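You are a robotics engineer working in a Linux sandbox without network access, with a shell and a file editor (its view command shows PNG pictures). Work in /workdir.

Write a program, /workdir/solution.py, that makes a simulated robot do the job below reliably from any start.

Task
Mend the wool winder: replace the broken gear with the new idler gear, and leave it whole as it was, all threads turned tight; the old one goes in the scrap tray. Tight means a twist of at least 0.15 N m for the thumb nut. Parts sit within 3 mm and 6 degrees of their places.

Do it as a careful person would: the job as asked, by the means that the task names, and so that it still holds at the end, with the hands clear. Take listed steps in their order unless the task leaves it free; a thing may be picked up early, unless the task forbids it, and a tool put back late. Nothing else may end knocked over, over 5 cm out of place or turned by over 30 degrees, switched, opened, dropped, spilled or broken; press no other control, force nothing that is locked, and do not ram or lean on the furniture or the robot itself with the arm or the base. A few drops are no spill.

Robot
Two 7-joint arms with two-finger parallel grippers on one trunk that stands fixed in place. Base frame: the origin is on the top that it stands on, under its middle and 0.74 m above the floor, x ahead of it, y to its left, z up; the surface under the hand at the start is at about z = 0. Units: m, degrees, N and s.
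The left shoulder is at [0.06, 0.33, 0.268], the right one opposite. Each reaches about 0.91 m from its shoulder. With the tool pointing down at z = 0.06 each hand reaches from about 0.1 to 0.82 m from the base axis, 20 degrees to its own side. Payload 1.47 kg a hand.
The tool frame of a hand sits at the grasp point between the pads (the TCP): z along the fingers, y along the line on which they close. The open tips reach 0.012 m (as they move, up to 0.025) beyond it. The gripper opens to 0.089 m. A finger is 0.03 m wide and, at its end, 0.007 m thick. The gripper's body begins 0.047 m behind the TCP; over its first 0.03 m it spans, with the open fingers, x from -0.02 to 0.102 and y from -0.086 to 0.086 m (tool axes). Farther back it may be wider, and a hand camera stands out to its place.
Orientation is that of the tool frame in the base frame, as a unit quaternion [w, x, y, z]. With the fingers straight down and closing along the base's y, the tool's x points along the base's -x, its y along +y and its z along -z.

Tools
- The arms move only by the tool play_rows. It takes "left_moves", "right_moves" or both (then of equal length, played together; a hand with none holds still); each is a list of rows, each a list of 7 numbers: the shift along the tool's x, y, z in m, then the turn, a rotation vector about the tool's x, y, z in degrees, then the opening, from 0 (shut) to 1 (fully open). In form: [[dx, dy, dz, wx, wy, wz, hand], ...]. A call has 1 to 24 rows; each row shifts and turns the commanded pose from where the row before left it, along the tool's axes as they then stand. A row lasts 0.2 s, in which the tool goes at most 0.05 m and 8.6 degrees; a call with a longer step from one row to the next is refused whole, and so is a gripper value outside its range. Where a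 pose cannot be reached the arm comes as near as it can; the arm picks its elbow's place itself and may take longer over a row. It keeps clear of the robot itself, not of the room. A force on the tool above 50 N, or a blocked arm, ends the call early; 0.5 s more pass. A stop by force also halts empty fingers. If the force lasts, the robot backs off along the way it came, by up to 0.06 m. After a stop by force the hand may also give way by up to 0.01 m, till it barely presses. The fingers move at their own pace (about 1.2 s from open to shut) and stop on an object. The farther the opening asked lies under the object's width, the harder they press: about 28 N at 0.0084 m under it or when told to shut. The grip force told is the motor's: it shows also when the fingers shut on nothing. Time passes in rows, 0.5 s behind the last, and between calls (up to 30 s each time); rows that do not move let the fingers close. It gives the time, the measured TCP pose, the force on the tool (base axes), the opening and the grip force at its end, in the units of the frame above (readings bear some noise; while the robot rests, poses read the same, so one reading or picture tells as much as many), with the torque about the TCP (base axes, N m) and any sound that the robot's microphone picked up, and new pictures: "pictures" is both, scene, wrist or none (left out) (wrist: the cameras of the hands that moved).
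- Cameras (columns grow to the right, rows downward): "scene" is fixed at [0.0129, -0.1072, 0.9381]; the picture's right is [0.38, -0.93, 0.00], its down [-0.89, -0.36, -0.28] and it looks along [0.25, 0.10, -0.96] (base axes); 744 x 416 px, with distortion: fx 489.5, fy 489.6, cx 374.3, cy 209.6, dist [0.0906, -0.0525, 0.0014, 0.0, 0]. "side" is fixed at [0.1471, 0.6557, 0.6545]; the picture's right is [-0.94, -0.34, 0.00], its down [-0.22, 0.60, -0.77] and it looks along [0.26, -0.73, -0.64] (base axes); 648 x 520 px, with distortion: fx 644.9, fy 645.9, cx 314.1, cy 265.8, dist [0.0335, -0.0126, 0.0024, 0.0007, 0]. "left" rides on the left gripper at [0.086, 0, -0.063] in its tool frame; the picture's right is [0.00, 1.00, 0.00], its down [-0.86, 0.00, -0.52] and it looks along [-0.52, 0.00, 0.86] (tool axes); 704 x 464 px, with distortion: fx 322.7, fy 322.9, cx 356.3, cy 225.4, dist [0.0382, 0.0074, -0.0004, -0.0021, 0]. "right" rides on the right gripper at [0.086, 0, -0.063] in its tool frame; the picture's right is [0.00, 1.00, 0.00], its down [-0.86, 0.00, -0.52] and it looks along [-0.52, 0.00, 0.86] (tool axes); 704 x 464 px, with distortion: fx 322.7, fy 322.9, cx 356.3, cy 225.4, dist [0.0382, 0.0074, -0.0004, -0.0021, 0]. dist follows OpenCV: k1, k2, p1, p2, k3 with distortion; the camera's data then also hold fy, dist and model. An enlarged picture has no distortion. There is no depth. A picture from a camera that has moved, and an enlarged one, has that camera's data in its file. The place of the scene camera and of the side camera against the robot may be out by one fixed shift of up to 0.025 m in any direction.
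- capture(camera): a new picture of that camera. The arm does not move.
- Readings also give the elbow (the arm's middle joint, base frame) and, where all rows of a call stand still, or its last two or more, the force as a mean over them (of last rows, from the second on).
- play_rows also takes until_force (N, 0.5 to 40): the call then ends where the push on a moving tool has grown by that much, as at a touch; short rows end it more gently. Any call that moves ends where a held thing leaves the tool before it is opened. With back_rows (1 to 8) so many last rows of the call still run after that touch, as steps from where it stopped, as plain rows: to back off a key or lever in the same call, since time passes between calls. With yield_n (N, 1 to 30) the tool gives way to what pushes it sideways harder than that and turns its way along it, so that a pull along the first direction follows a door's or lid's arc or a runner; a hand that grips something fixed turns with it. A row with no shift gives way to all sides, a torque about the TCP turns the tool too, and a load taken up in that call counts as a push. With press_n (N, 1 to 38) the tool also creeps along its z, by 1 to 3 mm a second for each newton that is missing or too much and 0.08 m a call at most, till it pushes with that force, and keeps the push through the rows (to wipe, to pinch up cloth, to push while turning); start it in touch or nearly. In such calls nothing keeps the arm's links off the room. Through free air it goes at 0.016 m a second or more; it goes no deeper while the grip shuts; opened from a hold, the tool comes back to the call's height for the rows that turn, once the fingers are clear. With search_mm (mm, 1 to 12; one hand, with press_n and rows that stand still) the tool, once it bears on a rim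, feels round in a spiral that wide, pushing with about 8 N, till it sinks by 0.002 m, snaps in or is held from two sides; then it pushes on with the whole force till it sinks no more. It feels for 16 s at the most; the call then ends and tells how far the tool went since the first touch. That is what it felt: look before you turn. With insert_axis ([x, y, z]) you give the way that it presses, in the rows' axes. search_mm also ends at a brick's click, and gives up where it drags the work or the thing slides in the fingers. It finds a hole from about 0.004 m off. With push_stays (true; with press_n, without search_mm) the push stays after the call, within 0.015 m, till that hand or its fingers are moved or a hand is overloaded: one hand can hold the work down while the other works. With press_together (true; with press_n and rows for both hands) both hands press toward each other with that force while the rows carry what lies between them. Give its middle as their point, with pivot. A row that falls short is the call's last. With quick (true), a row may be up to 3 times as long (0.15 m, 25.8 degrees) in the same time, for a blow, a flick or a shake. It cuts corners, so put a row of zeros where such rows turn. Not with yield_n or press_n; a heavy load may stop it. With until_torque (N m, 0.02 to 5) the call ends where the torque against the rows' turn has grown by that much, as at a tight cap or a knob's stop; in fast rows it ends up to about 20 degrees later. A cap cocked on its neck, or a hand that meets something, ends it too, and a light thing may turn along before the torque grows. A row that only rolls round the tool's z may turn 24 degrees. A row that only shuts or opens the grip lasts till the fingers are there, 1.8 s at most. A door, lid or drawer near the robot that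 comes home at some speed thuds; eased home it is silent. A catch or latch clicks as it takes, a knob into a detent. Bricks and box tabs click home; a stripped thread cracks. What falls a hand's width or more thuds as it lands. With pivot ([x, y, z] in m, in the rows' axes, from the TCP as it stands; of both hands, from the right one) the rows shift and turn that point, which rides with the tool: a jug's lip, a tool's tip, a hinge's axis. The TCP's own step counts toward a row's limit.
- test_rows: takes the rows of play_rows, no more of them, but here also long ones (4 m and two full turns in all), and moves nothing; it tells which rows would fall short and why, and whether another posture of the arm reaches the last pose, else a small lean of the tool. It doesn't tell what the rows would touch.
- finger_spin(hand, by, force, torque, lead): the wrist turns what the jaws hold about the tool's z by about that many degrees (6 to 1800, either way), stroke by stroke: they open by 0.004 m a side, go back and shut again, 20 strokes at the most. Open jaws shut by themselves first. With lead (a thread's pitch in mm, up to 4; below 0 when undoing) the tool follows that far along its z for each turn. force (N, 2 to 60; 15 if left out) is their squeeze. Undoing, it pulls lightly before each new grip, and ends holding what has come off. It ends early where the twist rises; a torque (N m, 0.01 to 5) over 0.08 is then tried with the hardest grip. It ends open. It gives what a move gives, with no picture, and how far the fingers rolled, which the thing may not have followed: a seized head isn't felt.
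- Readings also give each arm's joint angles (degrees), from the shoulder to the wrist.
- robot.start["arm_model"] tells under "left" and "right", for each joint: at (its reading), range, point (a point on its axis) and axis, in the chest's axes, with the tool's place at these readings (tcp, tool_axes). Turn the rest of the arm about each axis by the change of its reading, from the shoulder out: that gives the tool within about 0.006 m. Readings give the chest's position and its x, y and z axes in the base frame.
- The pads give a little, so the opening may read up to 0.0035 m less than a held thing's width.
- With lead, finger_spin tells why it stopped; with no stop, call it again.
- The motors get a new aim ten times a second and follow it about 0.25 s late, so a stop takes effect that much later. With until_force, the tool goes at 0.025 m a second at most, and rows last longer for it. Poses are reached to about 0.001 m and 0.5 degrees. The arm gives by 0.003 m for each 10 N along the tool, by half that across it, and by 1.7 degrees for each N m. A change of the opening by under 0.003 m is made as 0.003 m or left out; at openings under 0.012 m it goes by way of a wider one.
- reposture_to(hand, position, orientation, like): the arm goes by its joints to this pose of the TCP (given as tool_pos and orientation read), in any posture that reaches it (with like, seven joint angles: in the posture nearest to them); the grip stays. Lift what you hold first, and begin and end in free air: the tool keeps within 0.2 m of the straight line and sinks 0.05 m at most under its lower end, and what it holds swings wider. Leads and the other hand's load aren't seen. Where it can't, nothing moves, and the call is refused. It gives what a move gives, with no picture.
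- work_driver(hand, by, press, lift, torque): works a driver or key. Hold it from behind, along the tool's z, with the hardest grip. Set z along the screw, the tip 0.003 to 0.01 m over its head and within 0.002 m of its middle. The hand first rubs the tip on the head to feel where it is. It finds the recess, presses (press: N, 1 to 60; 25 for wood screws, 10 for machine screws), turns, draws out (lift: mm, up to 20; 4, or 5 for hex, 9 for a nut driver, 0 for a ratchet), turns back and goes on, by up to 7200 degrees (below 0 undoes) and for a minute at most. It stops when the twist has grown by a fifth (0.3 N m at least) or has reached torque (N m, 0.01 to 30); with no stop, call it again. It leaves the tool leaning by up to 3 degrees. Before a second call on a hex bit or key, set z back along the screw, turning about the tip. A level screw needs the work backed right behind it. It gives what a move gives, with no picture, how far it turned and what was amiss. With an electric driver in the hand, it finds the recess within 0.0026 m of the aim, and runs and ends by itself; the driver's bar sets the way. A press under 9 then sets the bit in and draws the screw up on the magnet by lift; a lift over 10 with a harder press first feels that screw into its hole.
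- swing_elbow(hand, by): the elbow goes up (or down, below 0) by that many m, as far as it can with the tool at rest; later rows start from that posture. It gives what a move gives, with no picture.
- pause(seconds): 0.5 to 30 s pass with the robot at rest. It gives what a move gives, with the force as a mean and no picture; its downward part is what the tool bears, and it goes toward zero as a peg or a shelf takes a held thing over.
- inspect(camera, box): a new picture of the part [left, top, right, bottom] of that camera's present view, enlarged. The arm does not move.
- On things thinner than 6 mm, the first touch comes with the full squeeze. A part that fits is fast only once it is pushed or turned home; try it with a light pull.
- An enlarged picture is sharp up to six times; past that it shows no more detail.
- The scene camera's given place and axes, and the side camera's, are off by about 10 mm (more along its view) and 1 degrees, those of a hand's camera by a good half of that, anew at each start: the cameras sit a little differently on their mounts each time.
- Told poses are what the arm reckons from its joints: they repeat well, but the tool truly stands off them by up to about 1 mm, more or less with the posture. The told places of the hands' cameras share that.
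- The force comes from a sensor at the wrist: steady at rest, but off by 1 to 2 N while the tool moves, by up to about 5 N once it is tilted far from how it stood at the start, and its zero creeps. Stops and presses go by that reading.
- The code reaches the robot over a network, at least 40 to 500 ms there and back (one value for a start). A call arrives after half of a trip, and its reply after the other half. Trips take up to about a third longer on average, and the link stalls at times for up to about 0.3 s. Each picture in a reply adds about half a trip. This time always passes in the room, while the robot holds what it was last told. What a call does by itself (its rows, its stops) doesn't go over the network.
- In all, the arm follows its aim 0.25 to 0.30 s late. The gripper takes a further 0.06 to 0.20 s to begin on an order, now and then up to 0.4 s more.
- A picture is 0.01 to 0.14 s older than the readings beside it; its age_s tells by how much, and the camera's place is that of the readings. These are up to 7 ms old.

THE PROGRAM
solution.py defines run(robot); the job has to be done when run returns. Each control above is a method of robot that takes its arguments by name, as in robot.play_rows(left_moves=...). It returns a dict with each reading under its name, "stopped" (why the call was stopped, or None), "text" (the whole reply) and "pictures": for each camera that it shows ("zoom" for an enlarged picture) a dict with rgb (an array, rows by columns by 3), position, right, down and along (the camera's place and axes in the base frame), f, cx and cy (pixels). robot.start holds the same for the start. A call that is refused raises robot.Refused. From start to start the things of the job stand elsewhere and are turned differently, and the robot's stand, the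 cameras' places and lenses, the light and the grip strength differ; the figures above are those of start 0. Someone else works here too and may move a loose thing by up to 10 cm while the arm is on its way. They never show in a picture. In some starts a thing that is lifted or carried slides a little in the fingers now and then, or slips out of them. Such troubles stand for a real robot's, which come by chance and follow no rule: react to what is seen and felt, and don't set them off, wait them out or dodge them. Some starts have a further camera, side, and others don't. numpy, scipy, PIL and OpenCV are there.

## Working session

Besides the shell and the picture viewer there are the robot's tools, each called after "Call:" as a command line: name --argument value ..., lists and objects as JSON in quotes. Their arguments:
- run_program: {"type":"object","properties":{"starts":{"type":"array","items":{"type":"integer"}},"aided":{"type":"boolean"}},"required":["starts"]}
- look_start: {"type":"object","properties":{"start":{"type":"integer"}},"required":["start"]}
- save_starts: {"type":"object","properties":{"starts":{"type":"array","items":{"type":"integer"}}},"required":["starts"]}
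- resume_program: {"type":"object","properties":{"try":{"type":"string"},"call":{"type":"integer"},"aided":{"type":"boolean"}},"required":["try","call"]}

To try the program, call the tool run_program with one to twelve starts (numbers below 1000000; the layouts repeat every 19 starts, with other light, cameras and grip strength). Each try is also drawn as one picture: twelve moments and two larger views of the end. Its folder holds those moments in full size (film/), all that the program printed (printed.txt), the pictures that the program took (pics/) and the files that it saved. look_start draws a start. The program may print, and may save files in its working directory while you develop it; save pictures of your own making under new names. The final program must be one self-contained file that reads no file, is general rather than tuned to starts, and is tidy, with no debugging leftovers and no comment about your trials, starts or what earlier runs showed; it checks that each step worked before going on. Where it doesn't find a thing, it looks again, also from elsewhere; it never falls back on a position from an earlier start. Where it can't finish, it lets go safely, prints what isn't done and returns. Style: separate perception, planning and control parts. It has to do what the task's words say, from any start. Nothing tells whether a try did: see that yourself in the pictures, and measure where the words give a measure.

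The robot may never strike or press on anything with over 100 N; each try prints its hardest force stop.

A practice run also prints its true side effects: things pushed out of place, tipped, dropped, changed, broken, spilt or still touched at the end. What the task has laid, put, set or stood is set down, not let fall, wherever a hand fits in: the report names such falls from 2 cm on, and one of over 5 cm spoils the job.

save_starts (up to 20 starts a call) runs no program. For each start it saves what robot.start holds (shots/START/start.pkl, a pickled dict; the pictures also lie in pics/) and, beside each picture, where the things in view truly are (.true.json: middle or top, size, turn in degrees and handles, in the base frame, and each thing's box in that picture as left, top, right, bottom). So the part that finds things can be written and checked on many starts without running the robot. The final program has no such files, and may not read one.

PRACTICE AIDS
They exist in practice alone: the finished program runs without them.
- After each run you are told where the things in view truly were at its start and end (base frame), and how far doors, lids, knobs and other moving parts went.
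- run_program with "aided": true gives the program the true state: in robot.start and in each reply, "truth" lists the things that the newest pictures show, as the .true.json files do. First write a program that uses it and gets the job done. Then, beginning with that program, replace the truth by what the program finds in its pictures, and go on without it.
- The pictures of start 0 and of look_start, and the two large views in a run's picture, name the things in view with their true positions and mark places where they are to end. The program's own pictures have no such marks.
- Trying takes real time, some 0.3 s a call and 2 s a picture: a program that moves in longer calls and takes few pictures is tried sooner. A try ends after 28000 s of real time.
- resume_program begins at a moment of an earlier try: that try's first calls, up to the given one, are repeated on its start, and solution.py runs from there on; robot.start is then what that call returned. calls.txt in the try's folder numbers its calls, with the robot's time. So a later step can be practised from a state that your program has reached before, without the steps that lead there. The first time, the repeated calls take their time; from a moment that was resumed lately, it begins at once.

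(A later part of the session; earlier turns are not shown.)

View /tmp/m.png

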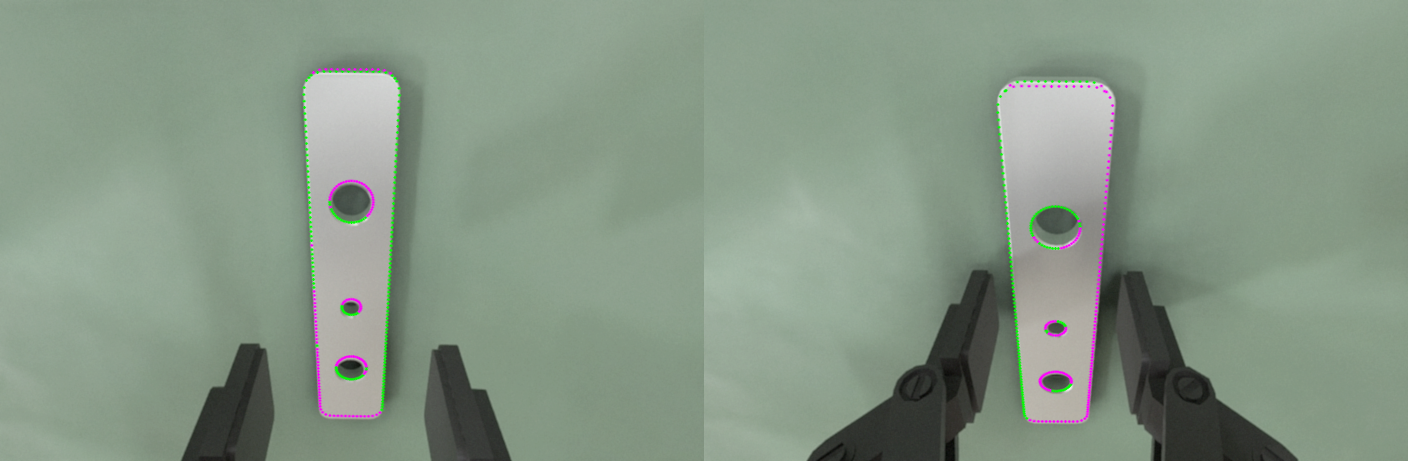

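```bash
cd /workdir; ls; ls dev; wc -l dev/p[0-9]*_*.py; cat dev/mkcore.sh; cat dev/harness.py; ls runs | tail -8
```

```text
dev
pics
runs
shots
solution.py
start0
DESIGN.md
P1.pkl
P2.pkl
__pycache__
bias.py
brief.sh
c11.png
c13.png
c15.png
c17.png
c3.png
c6.png
c8.png
c9.png
core.py
drops.py
e.py
ed.py
harness.py
joint.py
lib0.py
m.png
m1.png
m2.png
mkcore.sh
mont.py
mount0.pkl
old1
ov.py
p1_geometry.py
p2_solids.py
p3_things.py
p4_fit.py
p5_find.py
p6_plan.py
p7_control.py
p8_crew.py
p9_job.py
pfit.py
seg.sh
shapes_param.py
short.sh
summ.py
t1.py
t10.py
t11.py
t12.py
t13.py
t14.py
t15.py
t16.py
t17.py
t2.py
t3.py
t4.py
t5.py
t6.py
t7.py
t8.py
t9.py
tools.py
  100 dev/p1_geometry.py
  221 dev/p2_solids.py
  160 dev/p3_things.py
  192 dev/p4_fit.py
  148 dev/p5_find.py
  289 dev/p6_plan.py
  277 dev/p7_control.py
  196 dev/p8_crew.py
  339 dev/p9_job.py
 1922 total
cd /workdir/dev; cat $(ls p[0-9]*_*.py | sort) > core.py
"""dev only: logging wrapper"""
import sys,time,json,pickle,traceback,os,warnings; warnings.simplefilter("ignore",DeprecationWarning)
sys.path.insert(0,'/workdir/dev')
import numpy as np, core
from core import *
np.set_printoptions(suppress=True,precision=2,linewidth=200)
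LOG=None
def log(*a):
    LOG.write(' '.join(str(x) for x in a)+'\n'); LOG.flush()
def fmt(T):
    e=Rotation.from_matrix(T[:3,:3]).as_euler('xyz',degrees=True)
    return '(%.2f %.2f %.2f | %.1f %.1f %.1f)'%(*(T[:3,3]*1000),*e)
class Proxy:
    def __init__(s,robot,n=0):
        s._r=robot; s.start=robot.start; s.Refused=robot.Refused; s.n=n; s.truth={}; s.job=None; s.handled=set()
    def __getattr__(s,name):
        if name.startswith('__'): raise AttributeError(name)
        f=getattr(s._r,name)
        def call(**kw):
            s.n+=1
            fr=sys._getframe(1); names=[]
            while fr and len(names)<9:
                n=fr.f_code.co_name
                if n not in('ask','act','play','attempt','run','main','<module>','w'): names.append(n)
                if n=='attempt': break
                fr=fr.f_back
            where='/'.join(names[::-1])
            try: r=f(**kw)
            except s.Refused as e:
                log('#%d'%s.n,where,name,'REFUSED',e); raise
            for t in r.get('truth',[]) or []:
                o=s.truth.get(t['name'])
                if o and not (s.job and any(k.load and NAMES.get(k.load.name,k.load.name)==t['name'] for k in s.job.crew.hands)) and 'centre' in t and 'centre' in o and t['name'] not in('padded arm',) and np.linalg.norm(np.subtract(o['centre'],t['centre']))>0.006 and t['name'] not in s.handled: log('    MOVED',t['name'],o['centre'],o.get('yaw'),'->',t['centre'],t.get('yaw'),t.get('tilt'))
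                s.truth[t['name']]=t; s.handled.discard(t['name'])
            if s.job:
                for k in s.job.crew.hands:
                    if k.load: s.handled.add(NAMES.get(k.load.name,k.load.name))
            if name in('capture','inspect'): log('#%d'%s.n,where,name,kw.get('camera'),kw.get('box','')); s.fresh={t['name'] for t in r.get('truth',[]) or []}; return r
            if name=='test_rows': log('#%d'%s.n,where,name,r['text'][:200].replace('\n',' ')); return r
            h='left' if 'left_moves' in kw or kw.get('hand')=='left' else 'right'
            w,x,y,z=r[h+'_orientation']; T=pose(r[h+'_tool_pos'],Rotation.from_quat([x,y,z,w]).as_matrix())@DOWN
            ex=[l[:260] for l in r['text'].split('\n') if not l.startswith(('t:','left_','right_','chest','left joints','right joints'))]
            ex=[l if 'changed by as much' not in l else 'TOUCH' for l in ex]
            z0=np.zeros(6)
            if s.job: z0=[k for k in s.job.crew.hands if k.side==h][0].zero
            j=r[h+'_joint angles']
            log('#%d'%s.n,'%.0fs'%r['t'],where,h[0],fmt(T),'F',np.round(r[h+'_ft_force']-z0[:3],1),'Tz %.3f'%(r[h+'_torque'][2]-z0[5]),'w %.1f/%.0f'%(r[h+'_grip_width']*1000,r[h+'_finger_force']),'j3 %.0f j7 %.0f'%(j[2],j[6]),*ex)
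            return r
        return call
NAMES={'cone':'winding cone','new gear':'idler gear','winder':'broken gear'}
def install(P):
    fs=core.fit_shape; rec=core.recognise; cand=core.Search.candidates; rk=core.rank
    def fit_shape(views,shape,guess,*a,**k):
        f=fs(views,shape,guess,*a,**k); P.fits.append(f)
        if sys._getframe(1).f_code.co_name!='recognise': log('    fit winder',fmt(f.pose),'score %.2f n %d'%(f.score,f.count),'mount',k['mount'].step*[1000,1000,1000,1,1,1] if k.get('mount') else '')
        return f
    def recognise(view,thing,guesses,*a,**k):
        P.fits=[]; t0=time.process_time(); T=rec(view,thing,guesses,*a,**k)
        if not P.fits: log('    rec',thing.name,'no guesses'); return T
        f=max(P.fits,key=lambda f:f.score)
        t=P.truth.get(NAMES.get(thing.name,thing.name)); tr=''
        if t: tr='mid %s TRUE %s yaw %s tilt %s'%(carry(f.pose,thing.shape.middle)*1000,np.array(t['centre'])*1000,t.get('yaw'),t.get('tilt'))
        log('    rec',thing.name,'OK' if T is not None else 'NO',fmt(f.pose),'d',difference(guesses[0],f.pose)*[1000,1000,1000,1,1,1],'score %.2f n %d tint %.2f'%(f.score,f.count,tint_share(view,thing,f.pose)),'fits %d %.1fs'%(len(P.fits),time.process_time()-t0),tr)
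        return T
    def candidates(self,*a,**k):
        t=time.process_time(); c=cand(self,*a,**k); log('    cand',self.thing.name,[(*np.round(T[:2,3]*1000).astype(int).tolist(),round(heading(T))) for T in c],'%.1fs'%(time.process_time()-t)); return c
    def rank(bench,choices,but=None):
        t=time.process_time(); r=rk(bench,choices,but)
        log('    rank %d of %d'%(len(r),len(choices)),*[('%s %s pen %.1f str %.1f'%(c.hand.side[0],fmt(c.pose@DOWN),c.penalty,c.hand.strain(c.pose)),(c.detail.side,c.detail.pitch) if isinstance(c.detail,Grasp) else '') for c in r[:1]],'%.1fs'%(time.process_time()-t)); return r
    core.fit_shape=fit_shape; core.recognise=recognise; core.Search.candidates=candidates; core.rank=rank; P.fits=[]
def dump(job,name):
    link=job.crew.link; r=link.robot; link.robot=None; rep=link.reply; link.reply={k:v for k,v in rep.items() if k!='pictures'}
    pickle.dump(job,open(name,'wb')); link.robot=r; link.reply=rep
def load(name):
    job=pickle.load(open(name,'rb')); b=job.bench; f=Bench()
    held={h.side:(h.load.pinches.index(h.pinch) if h.load else None) for h in job.crew.hands}
    for o,n in zip(b.parts+[b.tray,b.winder],f.parts+[f.tray,f.winder]):
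        for k,v in n.__dict__.items():
            if k not in("pose","last_seen","seated") or k not in o.__dict__: setattr(o,k,v)
    for k,v in f.__dict__.items(): b.__dict__.setdefault(k,v)
    p=b.parts[0]; T,ls=p.pose,p.last_seen; b.note(p,p.seated); p.pose,p.last_seen=T,ls
    return job
def chart(job,name):
    h=job.bench.heights(); im=cv2.applyColorMap(np.clip(np.sqrt(h/0.3)*255,0,255).astype(np.uint8),cv2.COLORMAP_JET); im[h==0]=255
    cv2.imwrite(name,im[::-1,::-1])
def main(robot,resume=None,stop=None,hook=None):
    global LOG
    LOG=open('log.txt','w'); first=0
    P=Proxy(robot); install(P)
    if resume:
        job=load(resume); first=job.step_no; P.n=job.call_no; job.crew.link.robot=P
        if 'right_tool_pos' in robot.start: job.crew.link.reply=robot.start
    else: job=Job(P)
    P.job=job
    def say(*a):
        log('PRINT',*a); print('#%d'%P.n,*a)
        if 'slipped' in a[0] or 'show' in a[0] or 'moved' in a[0]:
            P.capture(camera='scene'); P.capture(camera='right')
            log('    TRUTH',[(t['name'],t['centre'],t.get('yaw'),t.get('tilt')) for t in P.truth.values() if t['name'] in ('winding cone','crank','thumb nut','bridge plate','broken gear','idler gear','scrap tray')])
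    core.print=say
    steps=job.steps(); t0=time.time()
    own=hook(job,P) if hook else None
    if own: steps=own; first=0
    for i,(name,step) in enumerate(steps):
        if i<first: continue
        if i==stop: break
        job.step_no=i; job.call_no=P.n; dump(job,'state%02d.pkl'%i); log('=== step',i,name,'call',P.n,'real %.0f cpu %.0f'%(time.time()-t0,time.process_time()))
        try:
            if not job.attempt(step): print('GAVE UP at',name); job.give_up(); break
        except Exception: print(traceback.format_exc()[-900:]); log(traceback.format_exc()); break
        finally: chart(job,'chart%02d.png'%i)
        if 'truth' in robot.start: P.capture(camera='scene')
    else: print('DONE',P.n,'calls')
    job.step_no=i; job.call_no=P.n; dump(job,'state_end.pkl')
042_start23
042_start28
042_start31
042_start32
042_start34
042_start37
042_start7
042_start8
```

```bash
cd /workdir/dev; cat p1_geometry.py p2_solids.py p3_things.py
```

```text
"""Mend the wool winder: strip it down to its gears, swap the idler, and build it up again."""
from collections import namedtuple
from functools import cache, cached_property, partial
from itertools import cycle, product

import cv2
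import numpy as np
from scipy import ndimage
from scipy.spatial.transform import Rotation

MM = 0.001
UP = np.array([0.0, 0.0, 1.0])


# ======================================================================================
# Geometry: poses are 4 x 4 matrices, lengths are in m, angles in degrees
# ======================================================================================

def pose(position=(0, 0, 0), rotation=None):
    T = np.eye(4)
    T[:3, 3] = position
    if rotation is not None:
        T[:3, :3] = rotation
    return T


def turn(axis, degrees):
    """A pure rotation about 'x', 'y', 'z' or a unit vector."""
    axis = np.eye(3)['xyz'.index(axis)] if isinstance(axis, str) else np.asarray(axis, float)
    return pose(rotation=Rotation.from_rotvec(axis * np.radians(degrees)).as_matrix())


def upright(x, y, z, yaw):
    return pose((x, y, z)) @ turn('z', yaw)


def inverse(T):
    return pose(-T[:3, :3].T @ T[:3, 3], T[:3, :3].T)


def carry(T, points):
    return np.asarray(points, float) @ T[:3, :3].T + T[:3, 3]


def shifted(T, shift):
    return pose(T[:3, 3] + shift, T[:3, :3])


def raised(T, height):
    return shifted(T, UP * height)


def nudged(T, step):
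    """T shifted by step[:3] and turned about its own origin by step[3:], both in outer axes."""
    return pose(T[:3, 3] + step[:3], Rotation.from_rotvec(step[3:], degrees=True).as_matrix() @ T[:3, :3])


def difference(A, B):
    """The step that nudges A into B."""
    spin = Rotation.from_matrix(B[:3, :3] @ A[:3, :3].T).as_rotvec(degrees=True)
    return np.concatenate([B[:3, 3] - A[:3, 3], spin])


def swing(A, B):
    return np.linalg.norm(difference(A, B)[3:])


def heading(T):
    return np.degrees(np.arctan2(T[1, 0], T[0, 0]))


def lean(T):
    return np.degrees(np.arccos(np.clip(T[2, 2], -1, 1)))


def levelled(T):
    return upright(*T[:3, 3], heading(T))


def slid(T, eye, rise):
    """T moved along the line of sight from the eye, so far that it rises by that much."""
    ray = eye - T[:3, 3]
    return shifted(T, ray * rise / ray[2])


def wrap(angle, period=360.0):
    return (angle + period / 2) % period - period / 2


def unit(v):
    v = np.asarray(v, float)
    return v / np.maximum(np.linalg.norm(v, axis=-1, keepdims=True), 1e-12)


def flat(T):
    return T[:2, 3]


def distance(a, b):
    return float(np.linalg.norm(np.asarray(a) - np.asarray(b)))


# ======================================================================================
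# Solids: what the things look like, as edges to find and convex pieces that hide or collide
# ======================================================================================

class Convex:
    """A convex piece between two matching polygons."""

    def __init__(self, lower, upper):
        self.corners = np.vstack([lower, upper])
        middle = self.corners.mean(axis=0)
        sides = np.cross(np.roll(lower, -1, axis=0) - lower + np.roll(upper, -1, axis=0) - upper, upper - lower)
        cap = np.cross(lower - middle, np.roll(lower, -1, axis=0) - middle).sum(axis=0)
        normals = unit(np.vstack([sides, cap, cap]))
        anchors = np.vstack([lower, lower[0], upper[0]])
        self.normals = normals * np.sign(((anchors - middle) * normals).sum(axis=1))[:, None]
        self.offsets = (self.normals * anchors).sum(axis=1)
        self.middle = middle
        self.radius = np.linalg.norm(self.corners - middle, axis=1).max()

    @cached_property
    def skin(self):
        """Points spread over its surface."""
        spacing = np.clip(self.radius / 7, 3 * MM, 10 * MM)
        lower, upper = np.split(self.corners, 2)
        tips = [np.broadcast_to(cap.mean(axis=0), cap.shape) for cap in (lower, upper)]
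        loops = [a + (b - a) * share for a, b in ((tips[0], lower), (lower, upper), (upper, tips[1]))
                 for share in np.linspace(0, 1, 2 + int(np.linalg.norm(b - a, axis=1).max() / spacing))]
        points = np.vstack([self.corners] + [trace(loop, spacing)[0] for loop in loops])
        return points[np.unique(np.rint(points / (0.7 * spacing)), axis=0, return_index=True)[1]]

    def hides(self, points, eye, grow):
        """Whether the piece, grown by so much, stands between the eye and each point."""
        at_point = points @ self.normals.T - self.offsets - grow
        at_eye = self.normals @ eye - self.offsets - grow
        with np.errstate(divide='ignore', invalid='ignore'):
            crossing = at_point / (at_point - at_eye)
        enter = np.where(at_point > 0, np.where(at_eye > 0, 2.0, crossing), 0.0).max(axis=1)
        leave = np.where((at_point <= 0) & (at_eye > 0), crossing, 1.0).min(axis=1)
        return enter < leave


def ring(radius, z, count, centre=(0, 0)):
    a = np.arange(count) * 2 * np.pi / count
    return np.column_stack([centre[0] + radius * np.cos(a), centre[1] + radius * np.sin(a), np.full(count, z)])


def lifted(outline, z):
    return np.column_stack([outline, np.full(len(outline), z)])


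def box(x0, x1, y0, y1, z0, z1):
    """A box given in mm."""
    outline = np.array([[x0, y0], [x1, y0], [x1, y1], [x0, y1]]) * MM
    return Convex(lifted(outline, z0 * MM), lifted(outline, z1 * MM))


def rounded(x0, x1, half_width, radius):
    """The outline of a rectangle with round corners, in mm."""
    a = np.radians(np.linspace(0, 90, 5))
    centres = [(x1 - radius, half_width - radius), (x0 + radius, half_width - radius),
               (x0 + radius, radius - half_width), (x1 - radius, radius - half_width)]
    return np.vstack([c + radius * np.column_stack([np.cos(a + k * np.pi / 2), np.sin(a + k * np.pi / 2)])
                      for k, c in enumerate(centres)])


def toothed(count, flank):
    """The outline of a gear with a tooth on +y; flank lists (radius, half thickness) from root to tip, in mm."""
    tooth = [(r, -w) for r, w in flank] + [(r, w) for r, w in flank[::-1]]
    angles = np.pi / 2 + np.arange(count) * 2 * np.pi / count
    return np.array([[r * np.cos(a) - w * np.sin(a), r * np.sin(a) + w * np.cos(a)] for a in angles for r, w in tooth])


def trace(loop, spacing):
    """Points along a closed polygon, and their directions."""
    spans = np.roll(loop, -1, axis=0) - loop
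    counts = np.maximum(1, np.round(np.linalg.norm(spans, axis=1) / spacing)).astype(int)
    side = np.repeat(np.arange(len(loop)), counts)
    share = np.concatenate([(np.arange(n) + 0.5) / n for n in counts])
    return loop[side] + spans[side] * share[:, None], unit(spans[side])


def circle(radius, z, spacing, centre=(0, 0)):
    points = ring(radius, z, max(16, int(2 * np.pi * radius / spacing)), centre)
    return points, np.cross(UP, unit(points - [centre[0], centre[1], z]))


class Lathe:
    """A turned body: a profile of (radius, height) in mm, with sharp rims at the listed profile points."""

    def __init__(self, profile, rims=()):
        self.profile = np.array(profile, float) * MM
        self.rings = [(circle(r, z, np.clip(r / 10, 0.7 * MM, 1.5 * MM)), i in rims)
                      for i, (r, z) in enumerate(self.profile)]
        self.spans = [(a, b) for a, b in zip(self.profile, self.profile[1:]) if b[1] > a[1]]
        self.pieces = [Convex(ring(*a, 16), ring(*b, 16)) for a, b in self.spans]

    def edges(self, eye):
        return self._rims(eye) + self._flanks(eye)

    def _rims(self, eye):
        """Sharp rims, and the stretches of the others where the surface turns away from the eye."""
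        slopes = np.vstack([(1, 0), np.diff(self.profile, axis=0), (-1, 0)])
        found = []
        for ((points, directions), sharp), below, above in zip(self.rings, slopes, slopes[1:]):
            outward = ((eye - points)[:, :2] * unit(points[:, :2])).sum(axis=1)
            facing = [dz * outward > dr * (eye[2] - points[0, 2]) for dr, dz in (below, above)]
            bulges = below[0] * above[1] > below[1] * above[0]
            keep = sharp | (bulges & (facing[0] != facing[1]))
            found.append((points[keep], directions[keep]))
        return found

    def _flanks(self, eye):
        found = []
        for (r0, z0), (r1, z1) in self.spans:
            grazing = (r0 + (r1 - r0) / (z1 - z0) * (eye[2] - z0)) / max(np.hypot(eye[0], eye[1]), 1e-9)
            count = int(np.hypot(r1 - r0, z1 - z0) / (1.5 * MM))
            if abs(grazing) < 0.95 and count:
                for a in np.arctan2(eye[1], eye[0]) + np.arccos(grazing) * np.array([1, -1]):
                    start = np.array([r0 * np.cos(a), r0 * np.sin(a), z0])
                    span = np.array([r1 * np.cos(a), r1 * np.sin(a), z1]) - start
                    found.append((start + np.outer((np.arange(count) + 0.5) / count, span),
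                                  np.tile(unit(span), (count, 1))))
        return found


class Slab:
    """A flat body: an outline between two heights, with round holes (x, y, radius), all in mm.

    Where the outline is not convex, a disc stands in for the body."""

    def __init__(self, outline, z0, z1, holes=(), convex=True, spacing=2.0):
        outline = np.asarray(outline) * MM
        self.heights = (z0 * MM, z1 * MM)
        self.rims = [trace(lifted(outline, z), spacing * MM) for z in self.heights]
        self.holes = [[circle(r * MM, z, 1.0 * MM, (x * MM, y * MM)) for x, y, r in holes] for z in self.heights]
        self.convex = convex
        solid = outline if convex else ring(np.linalg.norm(outline, axis=1).max(), 0, 18)[:, :2]
        self.pieces = [Convex(*[lifted(solid, z) for z in self.heights])]

    def edges(self, eye):
        near = int(eye[2] > np.mean(self.heights))
        return [self.rims[near]] + self.holes[near] + ([self.rims[1 - near]] if self.convex else [])


class Wall:
    """A wall round a convex outline, its inner face nearer to the origin by a share; lengths in mm."""

    def __init__(self, outline, share, z0, z1):
        outer, inner = outline * MM, outline * MM * (1 - share)
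        self.rims = [trace(lifted(face, z1 * MM), 3 * MM) for face in (outer, inner)]
        spans = np.stack([outer, np.roll(outer, -1, axis=0), np.roll(inner, -1, axis=0), inner], axis=1)
        self.pieces = [Convex(lifted(span, z0 * MM), lifted(span, z1 * MM)) for span in spans]

    def edges(self, eye):
        return self.rims


class Block:
    """Convex pieces with no edges to look for."""

    def __init__(self, *pieces):
        self.pieces = pieces

    def edges(self, eye):
        return []


class Placed:
    """A solid or a whole shape, moved to a pose."""

    def __init__(self, solid, T):
        self.solid, self.pose = solid, T
        self.pieces = [Convex(*np.split(carry(T, piece.corners), 2)) for piece in solid.pieces]

    def edges(self, eye):
        return [(carry(self.pose, points), directions @ self.pose[:3, :3].T)
                for points, directions in self.solid.edges(carry(inverse(self.pose), eye))]


class Shape:
    """A rigid thing made of solids, in its own frame."""

    def __init__(self, *solids):
        self.solids = solids
        self.pieces = [piece for solid in solids for piece in solid.pieces]
        self.corners = np.vstack([piece.corners for piece in self.pieces])
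        self.middle = (self.corners.min(axis=0) + self.corners.max(axis=0)) / 2
        self.radius = np.linalg.norm(self.corners - self.middle, axis=1).max()

    @cached_property
    def skin(self):
        return np.vstack([piece.skin for piece in self.pieces])

    def bottom(self, T):
        """The height of its lowest point at that pose."""
        return (self.corners @ T[2, :3]).min() + T[2, 3]

    def grounded(self, T):
        """The pose, turned as T is, in which it touches the level 0 with its middle over the origin."""
        return shifted(T, [*-carry(T, self.middle)[:2], -self.bottom(T)])

    def edges(self, eye):
        """Its rims and outlines as seen from the eye, each as points and their directions."""
        return [edge for solid in self.solids for edge in solid.edges(eye)]


def hidden(points, eye, bodies):
    """Which points the bodies hide; a body is (pieces, pose, margin)."""
    covered = np.zeros(len(points), bool)
    for pieces, T, margin in bodies:
        back = inverse(T)
        local, local_eye = carry(back, points), carry(back, eye)
        rays = unit(local - local_eye)
        for piece in pieces:
            miss = np.linalg.norm(np.cross(rays, piece.middle - local_eye), axis=1)
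            near = np.flatnonzero(~covered & (miss < piece.radius + 2 * abs(margin)))
            if len(near):
                covered[near] = piece.hides(local[near], local_eye, margin)
    return covered


# ======================================================================================
# The things of the job. The winder's frame has its origin under the stud, x toward the crank
# ======================================================================================

def at(x=0.0, y=0.0, z=0.0):
    """A pure shift, given in mm."""
    return pose(np.array([x, y, z]) * MM)


DRIVE_X, SPINDLE_X = 48.3, -35.6


def shaft(radius, shoulder):
    return Lathe([(radius, 30), (radius, shoulder), (5, shoulder), (5, shoulder + 9), (4.1, shoulder + 10.3)], (1, 4))


BASE = Slab(rounded(-131.3, 118.5, 49.7, 11.5), 0, 15.5, spacing=4)
FRAME = Shape(BASE, Lathe([(4.9, 16), (4.9, 31.5), (3, 31.5), (3, 48.6), (2, 49.6)], (4,)),
              Placed(shaft(7, 58), at(DRIVE_X)), Placed(shaft(6, 56), at(SPINDLE_X)),
              *[Placed(Lathe([(5, 16), (5, 31.7)], (1,)), at(x)) for x in (-61.3, 86.8)],
              Block(box(-105, -101, -2, 2, 16, 110), box(-115, -100, -8, 8, 108, 127)))
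DRIVE_GEAR = Shape(Slab(toothed(20, [(22.1, 2.0), (25.0, 1.85), (27.4, 0.9)]), 0, 12, convex=False))
SPINDLE_GEAR = Shape(Slab(toothed(10, [(9.3, 1.7), (12.6, 1.8), (14.6, 1.0)]), 0, 12, convex=False))
IDLER = Shape(Slab(toothed(18, [(19.5, 1.75), (22.3, 1.72), (24.87, 0.85)]), 0, 12, [(0, 0, 6.2)], convex=False))
PLATE = Shape(Slab(rounded(-69, 93, 16, 6), 0.1, 8.7, holes=[(DRIVE_X, 0, 8.3), (0, 0, 4.2), (SPINDLE_X, 0, 7.3)]))
NUT = Shape(Lathe([(7.7, 0), (7.7, 4.7), (12.25, 4.7), (12.25, 12.8), (11.4, 13.9), (4.15, 13.9)], (0, 2, 4, 5)))
CRANK_ARM = Shape(Lathe([(10.2, 0), (10.9, 0.7), (10.9, 17.3), (9.95, 18.3)], (3,)), Slab(rounded(9, 35.5, 6.8, 1.5), 0.9, 8))
CRANK = Shape(CRANK_ARM, Placed(Lathe([(4.9, 8), (5, 12.3), (7.5, 17), (8, 19.35), (8, 35), (7.35, 37), (4.1, 38.5)]), at(30)))
CONE_AXIS = at(-9.6, 0, 19.7) @ turn('y', 18)
CONE = Shape(Lathe([(18.7, 0), (19.5, 0.8), (19.5, 16)], (1,)),
             Placed(Lathe([(14, 0), (30, 5.65), (30, 8.4), (18.9, 9.4), (14.9, 74.8), (13.5, 76.5)], (1, 2, 4)),
                    CONE_AXIS))
TRAY_FLOOR = 0.004
TRAY = Shape(Block(*Slab(rounded(-48, 48, 48, 12), 0, TRAY_FLOOR / MM).pieces), Wall(rounded(-50, 50, 50, 13.3), 0.05, 0, 18))

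TRUNK = Shape(Lathe([(52, 0), (52, 45)]), Block(box(-120, 78, -34, 34, 0, 120), box(-25, 25, -25, 25, 0, 900)),
              *[Placed(Lathe([(66, 0), (66, 15), (55, 15), (55, 360)]), at(60, y)) for y in (-330, 330)])
HOUSING = Shape(Block(box(-22, 22, -53, 53, -80, -47), box(-52, 38, -55, 55, -200, -80),
                      box(-55, 55, -55, 55, -300, -200), box(38, 110, -16, 16, -110, -58)))

FULL_OPENING = 0.0888
DOWN = turn('y', 180)


def fingertip(opening):
    """How far the fingers reach beyond the TCP."""
    return np.interp(opening, [0, 0.022, 0.032, 0.05, 0.07, FULL_OPENING],
                     [0.0242, 0.0249, 0.0248, 0.0228, 0.0183, 0.0123])


@cache
def fingers(opening):
    """Pads, their backs, knuckles and links, in the tool's frame."""
    inner, tip = opening / 2 / MM, fingertip(opening) / MM
    one_side = [(16, 0, 7, tip - 42, tip), (8, 0, 15, tip - 42, tip - 9), (13, 0, 24, tip - 62, tip - 41),
                (7, 20, 38, tip - 80, tip - 51), (7, 30, 54 - inner / 4, tip - 100, tip - 63)]
    return Shape(Block(*[box(-half, half, *sorted((side * (inner + y0), side * (inner + y1))), z0, z1)
                         for half, y0, y1, z0, z1 in one_side for side in (1, -1)]))


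def pointing_down(position, yaw, pitch=0.0):
    """A tool pose; at yaw 0 the camera is on the side of -x, and a pitch above 0 raises it."""
    return upright(*position, yaw) @ DOWN @ turn('y', pitch)


def twist(T):
    """The tool's yaw about the vertical, with its lean taken out."""
    return np.degrees(np.arctan2(-T[1, 0] - T[0, 1], T[1, 1] - T[0, 0]))


def slant(T):
    """How far the tool leans from pointing straight down."""
    return 180 - lean(T)


def backed(T, length):
    """The tool's pose drawn back upward, within the planes of its fingers."""
    across = T[:3, 1]
    return shifted(T, unit(UP - across * across[2]) * length)


class Pinch:
    """Two opposite faces of a part, on the y axis of a frame; width and the fingers' depth past it are in mm."""

    def __init__(self, frame, width, depth):
        self.frame, self.width, self.depth = frame, width * MM, depth * MM


def all_round(frame, width, depth, count):
    return [Pinch(frame @ turn('z', 180 * k / count), width, depth) for k in range(count)]


class Thing:
    """A thing to be found: its shape and tint, and the turn about its axis after which it looks the same."""

    def __init__(self, name, shape, tint, period, tinted=None):
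        self.name, self.shape, self.tint, self.period = name, shape, tint, period
        self.tinted = tinted or shape
        self.pose = None
        self.last_seen = None

    @property
    def likeness(self):
        """How closely it has to match where something else may stand. Small things are the most easily mistaken."""
        return 0.72 if self.shape.radius < 0.02 else 0.62

    def lose(self):
        if self.pose is not None:
            self.last_seen, self.pose = flat(self.pose), None

    def twins(self, T):
        """The poses in which it looks just as it does in that one."""
        return [T @ turn('z', yaw) for yaw in np.arange(0, 360, self.period or 5)]

    def lies_at(self, T):
        return distance(T[:3, 3], self.pose[:3, 3]) < 0.006 and min(swing(T, twin) for twin in self.twins(self.pose)) < 15

    def stances(self):
        """Standing over the origin, at every turn that looks different."""
        return [turn('z', yaw) for yaw in np.arange(0, max(self.period, 1), 7.5)]


class Part(Thing):
    """A part of the winder: its seat there, where it can be held (the usual way first), from what lean it rights
    itself, and how it is fixed."""

    def __init__(self, name, shape, tint, period, seat, pinches, steady, fixing=None, tinted=None):
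        super().__init__(name, shape, tint, period, tinted)
        self.seat, self.pinches, self.steady, self.fixing = seat, pinches, steady, fixing
        self.seated = False
        self.snags = []                                # ways of closing on it in which the fingers met something

    def tumbles(self):
        """For each way in which it may have tipped over, its poses at all turns. Flat parts have two like faces."""
        groups = [self.stances()]
        for angle in (25, 50, 75, 100, 125, 150, 180) if self.fixing else (20, 40):
            count = max(1, round(12 * np.sin(np.radians(angle)))) if self.period == 360 else 1
            for way in np.arange(count) * 360 / count:
                tipped = self.shape.grounded(turn('y', angle) @ turn('z', way))
                groups.append([turn('z', yaw) @ tipped for yaw in range(0, 360, 15)])
        return groups


def make_parts():
    return [Part('cone', CONE, 'red', 360, at(SPINDLE_X, 0, 56),
                 all_round(CONE_AXIS @ at(z=31.9), 35.3, 6, 12), 6, 'click'),
            Part('crank', CRANK, 'red', 360, at(DRIVE_X, 0, 58),
                 [Pinch(at(z=9), 22, 7), Pinch(at(13.5, 0, 16) @ turn('z', 90), 48.9, 6)], 18, 'click', CRANK_ARM),
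            Part('thumb nut', NUT, 'yellow', 0, at(z=40.6), all_round(at(z=8.75), 23.6, 4.6, 24), 24, 'thread'),
            Part('bridge plate', PLATE, 'pale', 360, at(z=32), [Pinch(at(x, 0, 4.4), 32, 2.2) for x in (12, -15, 39)], 6),
            Part('broken gear', IDLER, 'yellow', 20, at(z=18), all_round(at(z=6), 49.6, 3.5, 9), 15),
            Part('new gear', IDLER, 'pale', 20, at(z=18), all_round(at(z=6) @ turn('z', -10), 49, 3.5, 9), 15)]


def winder_with(parts):
    """The winder's frame and its two black gears, with these parts on their seats."""
    return Shape(FRAME, Placed(DRIVE_GEAR, at(DRIVE_X, 0, 18)), Placed(SPINDLE_GEAR, at(SPINDLE_X, 0, 18) @ turn('z', 90)),
                 *[Placed(part.shape, part.seat) for part in parts])
```

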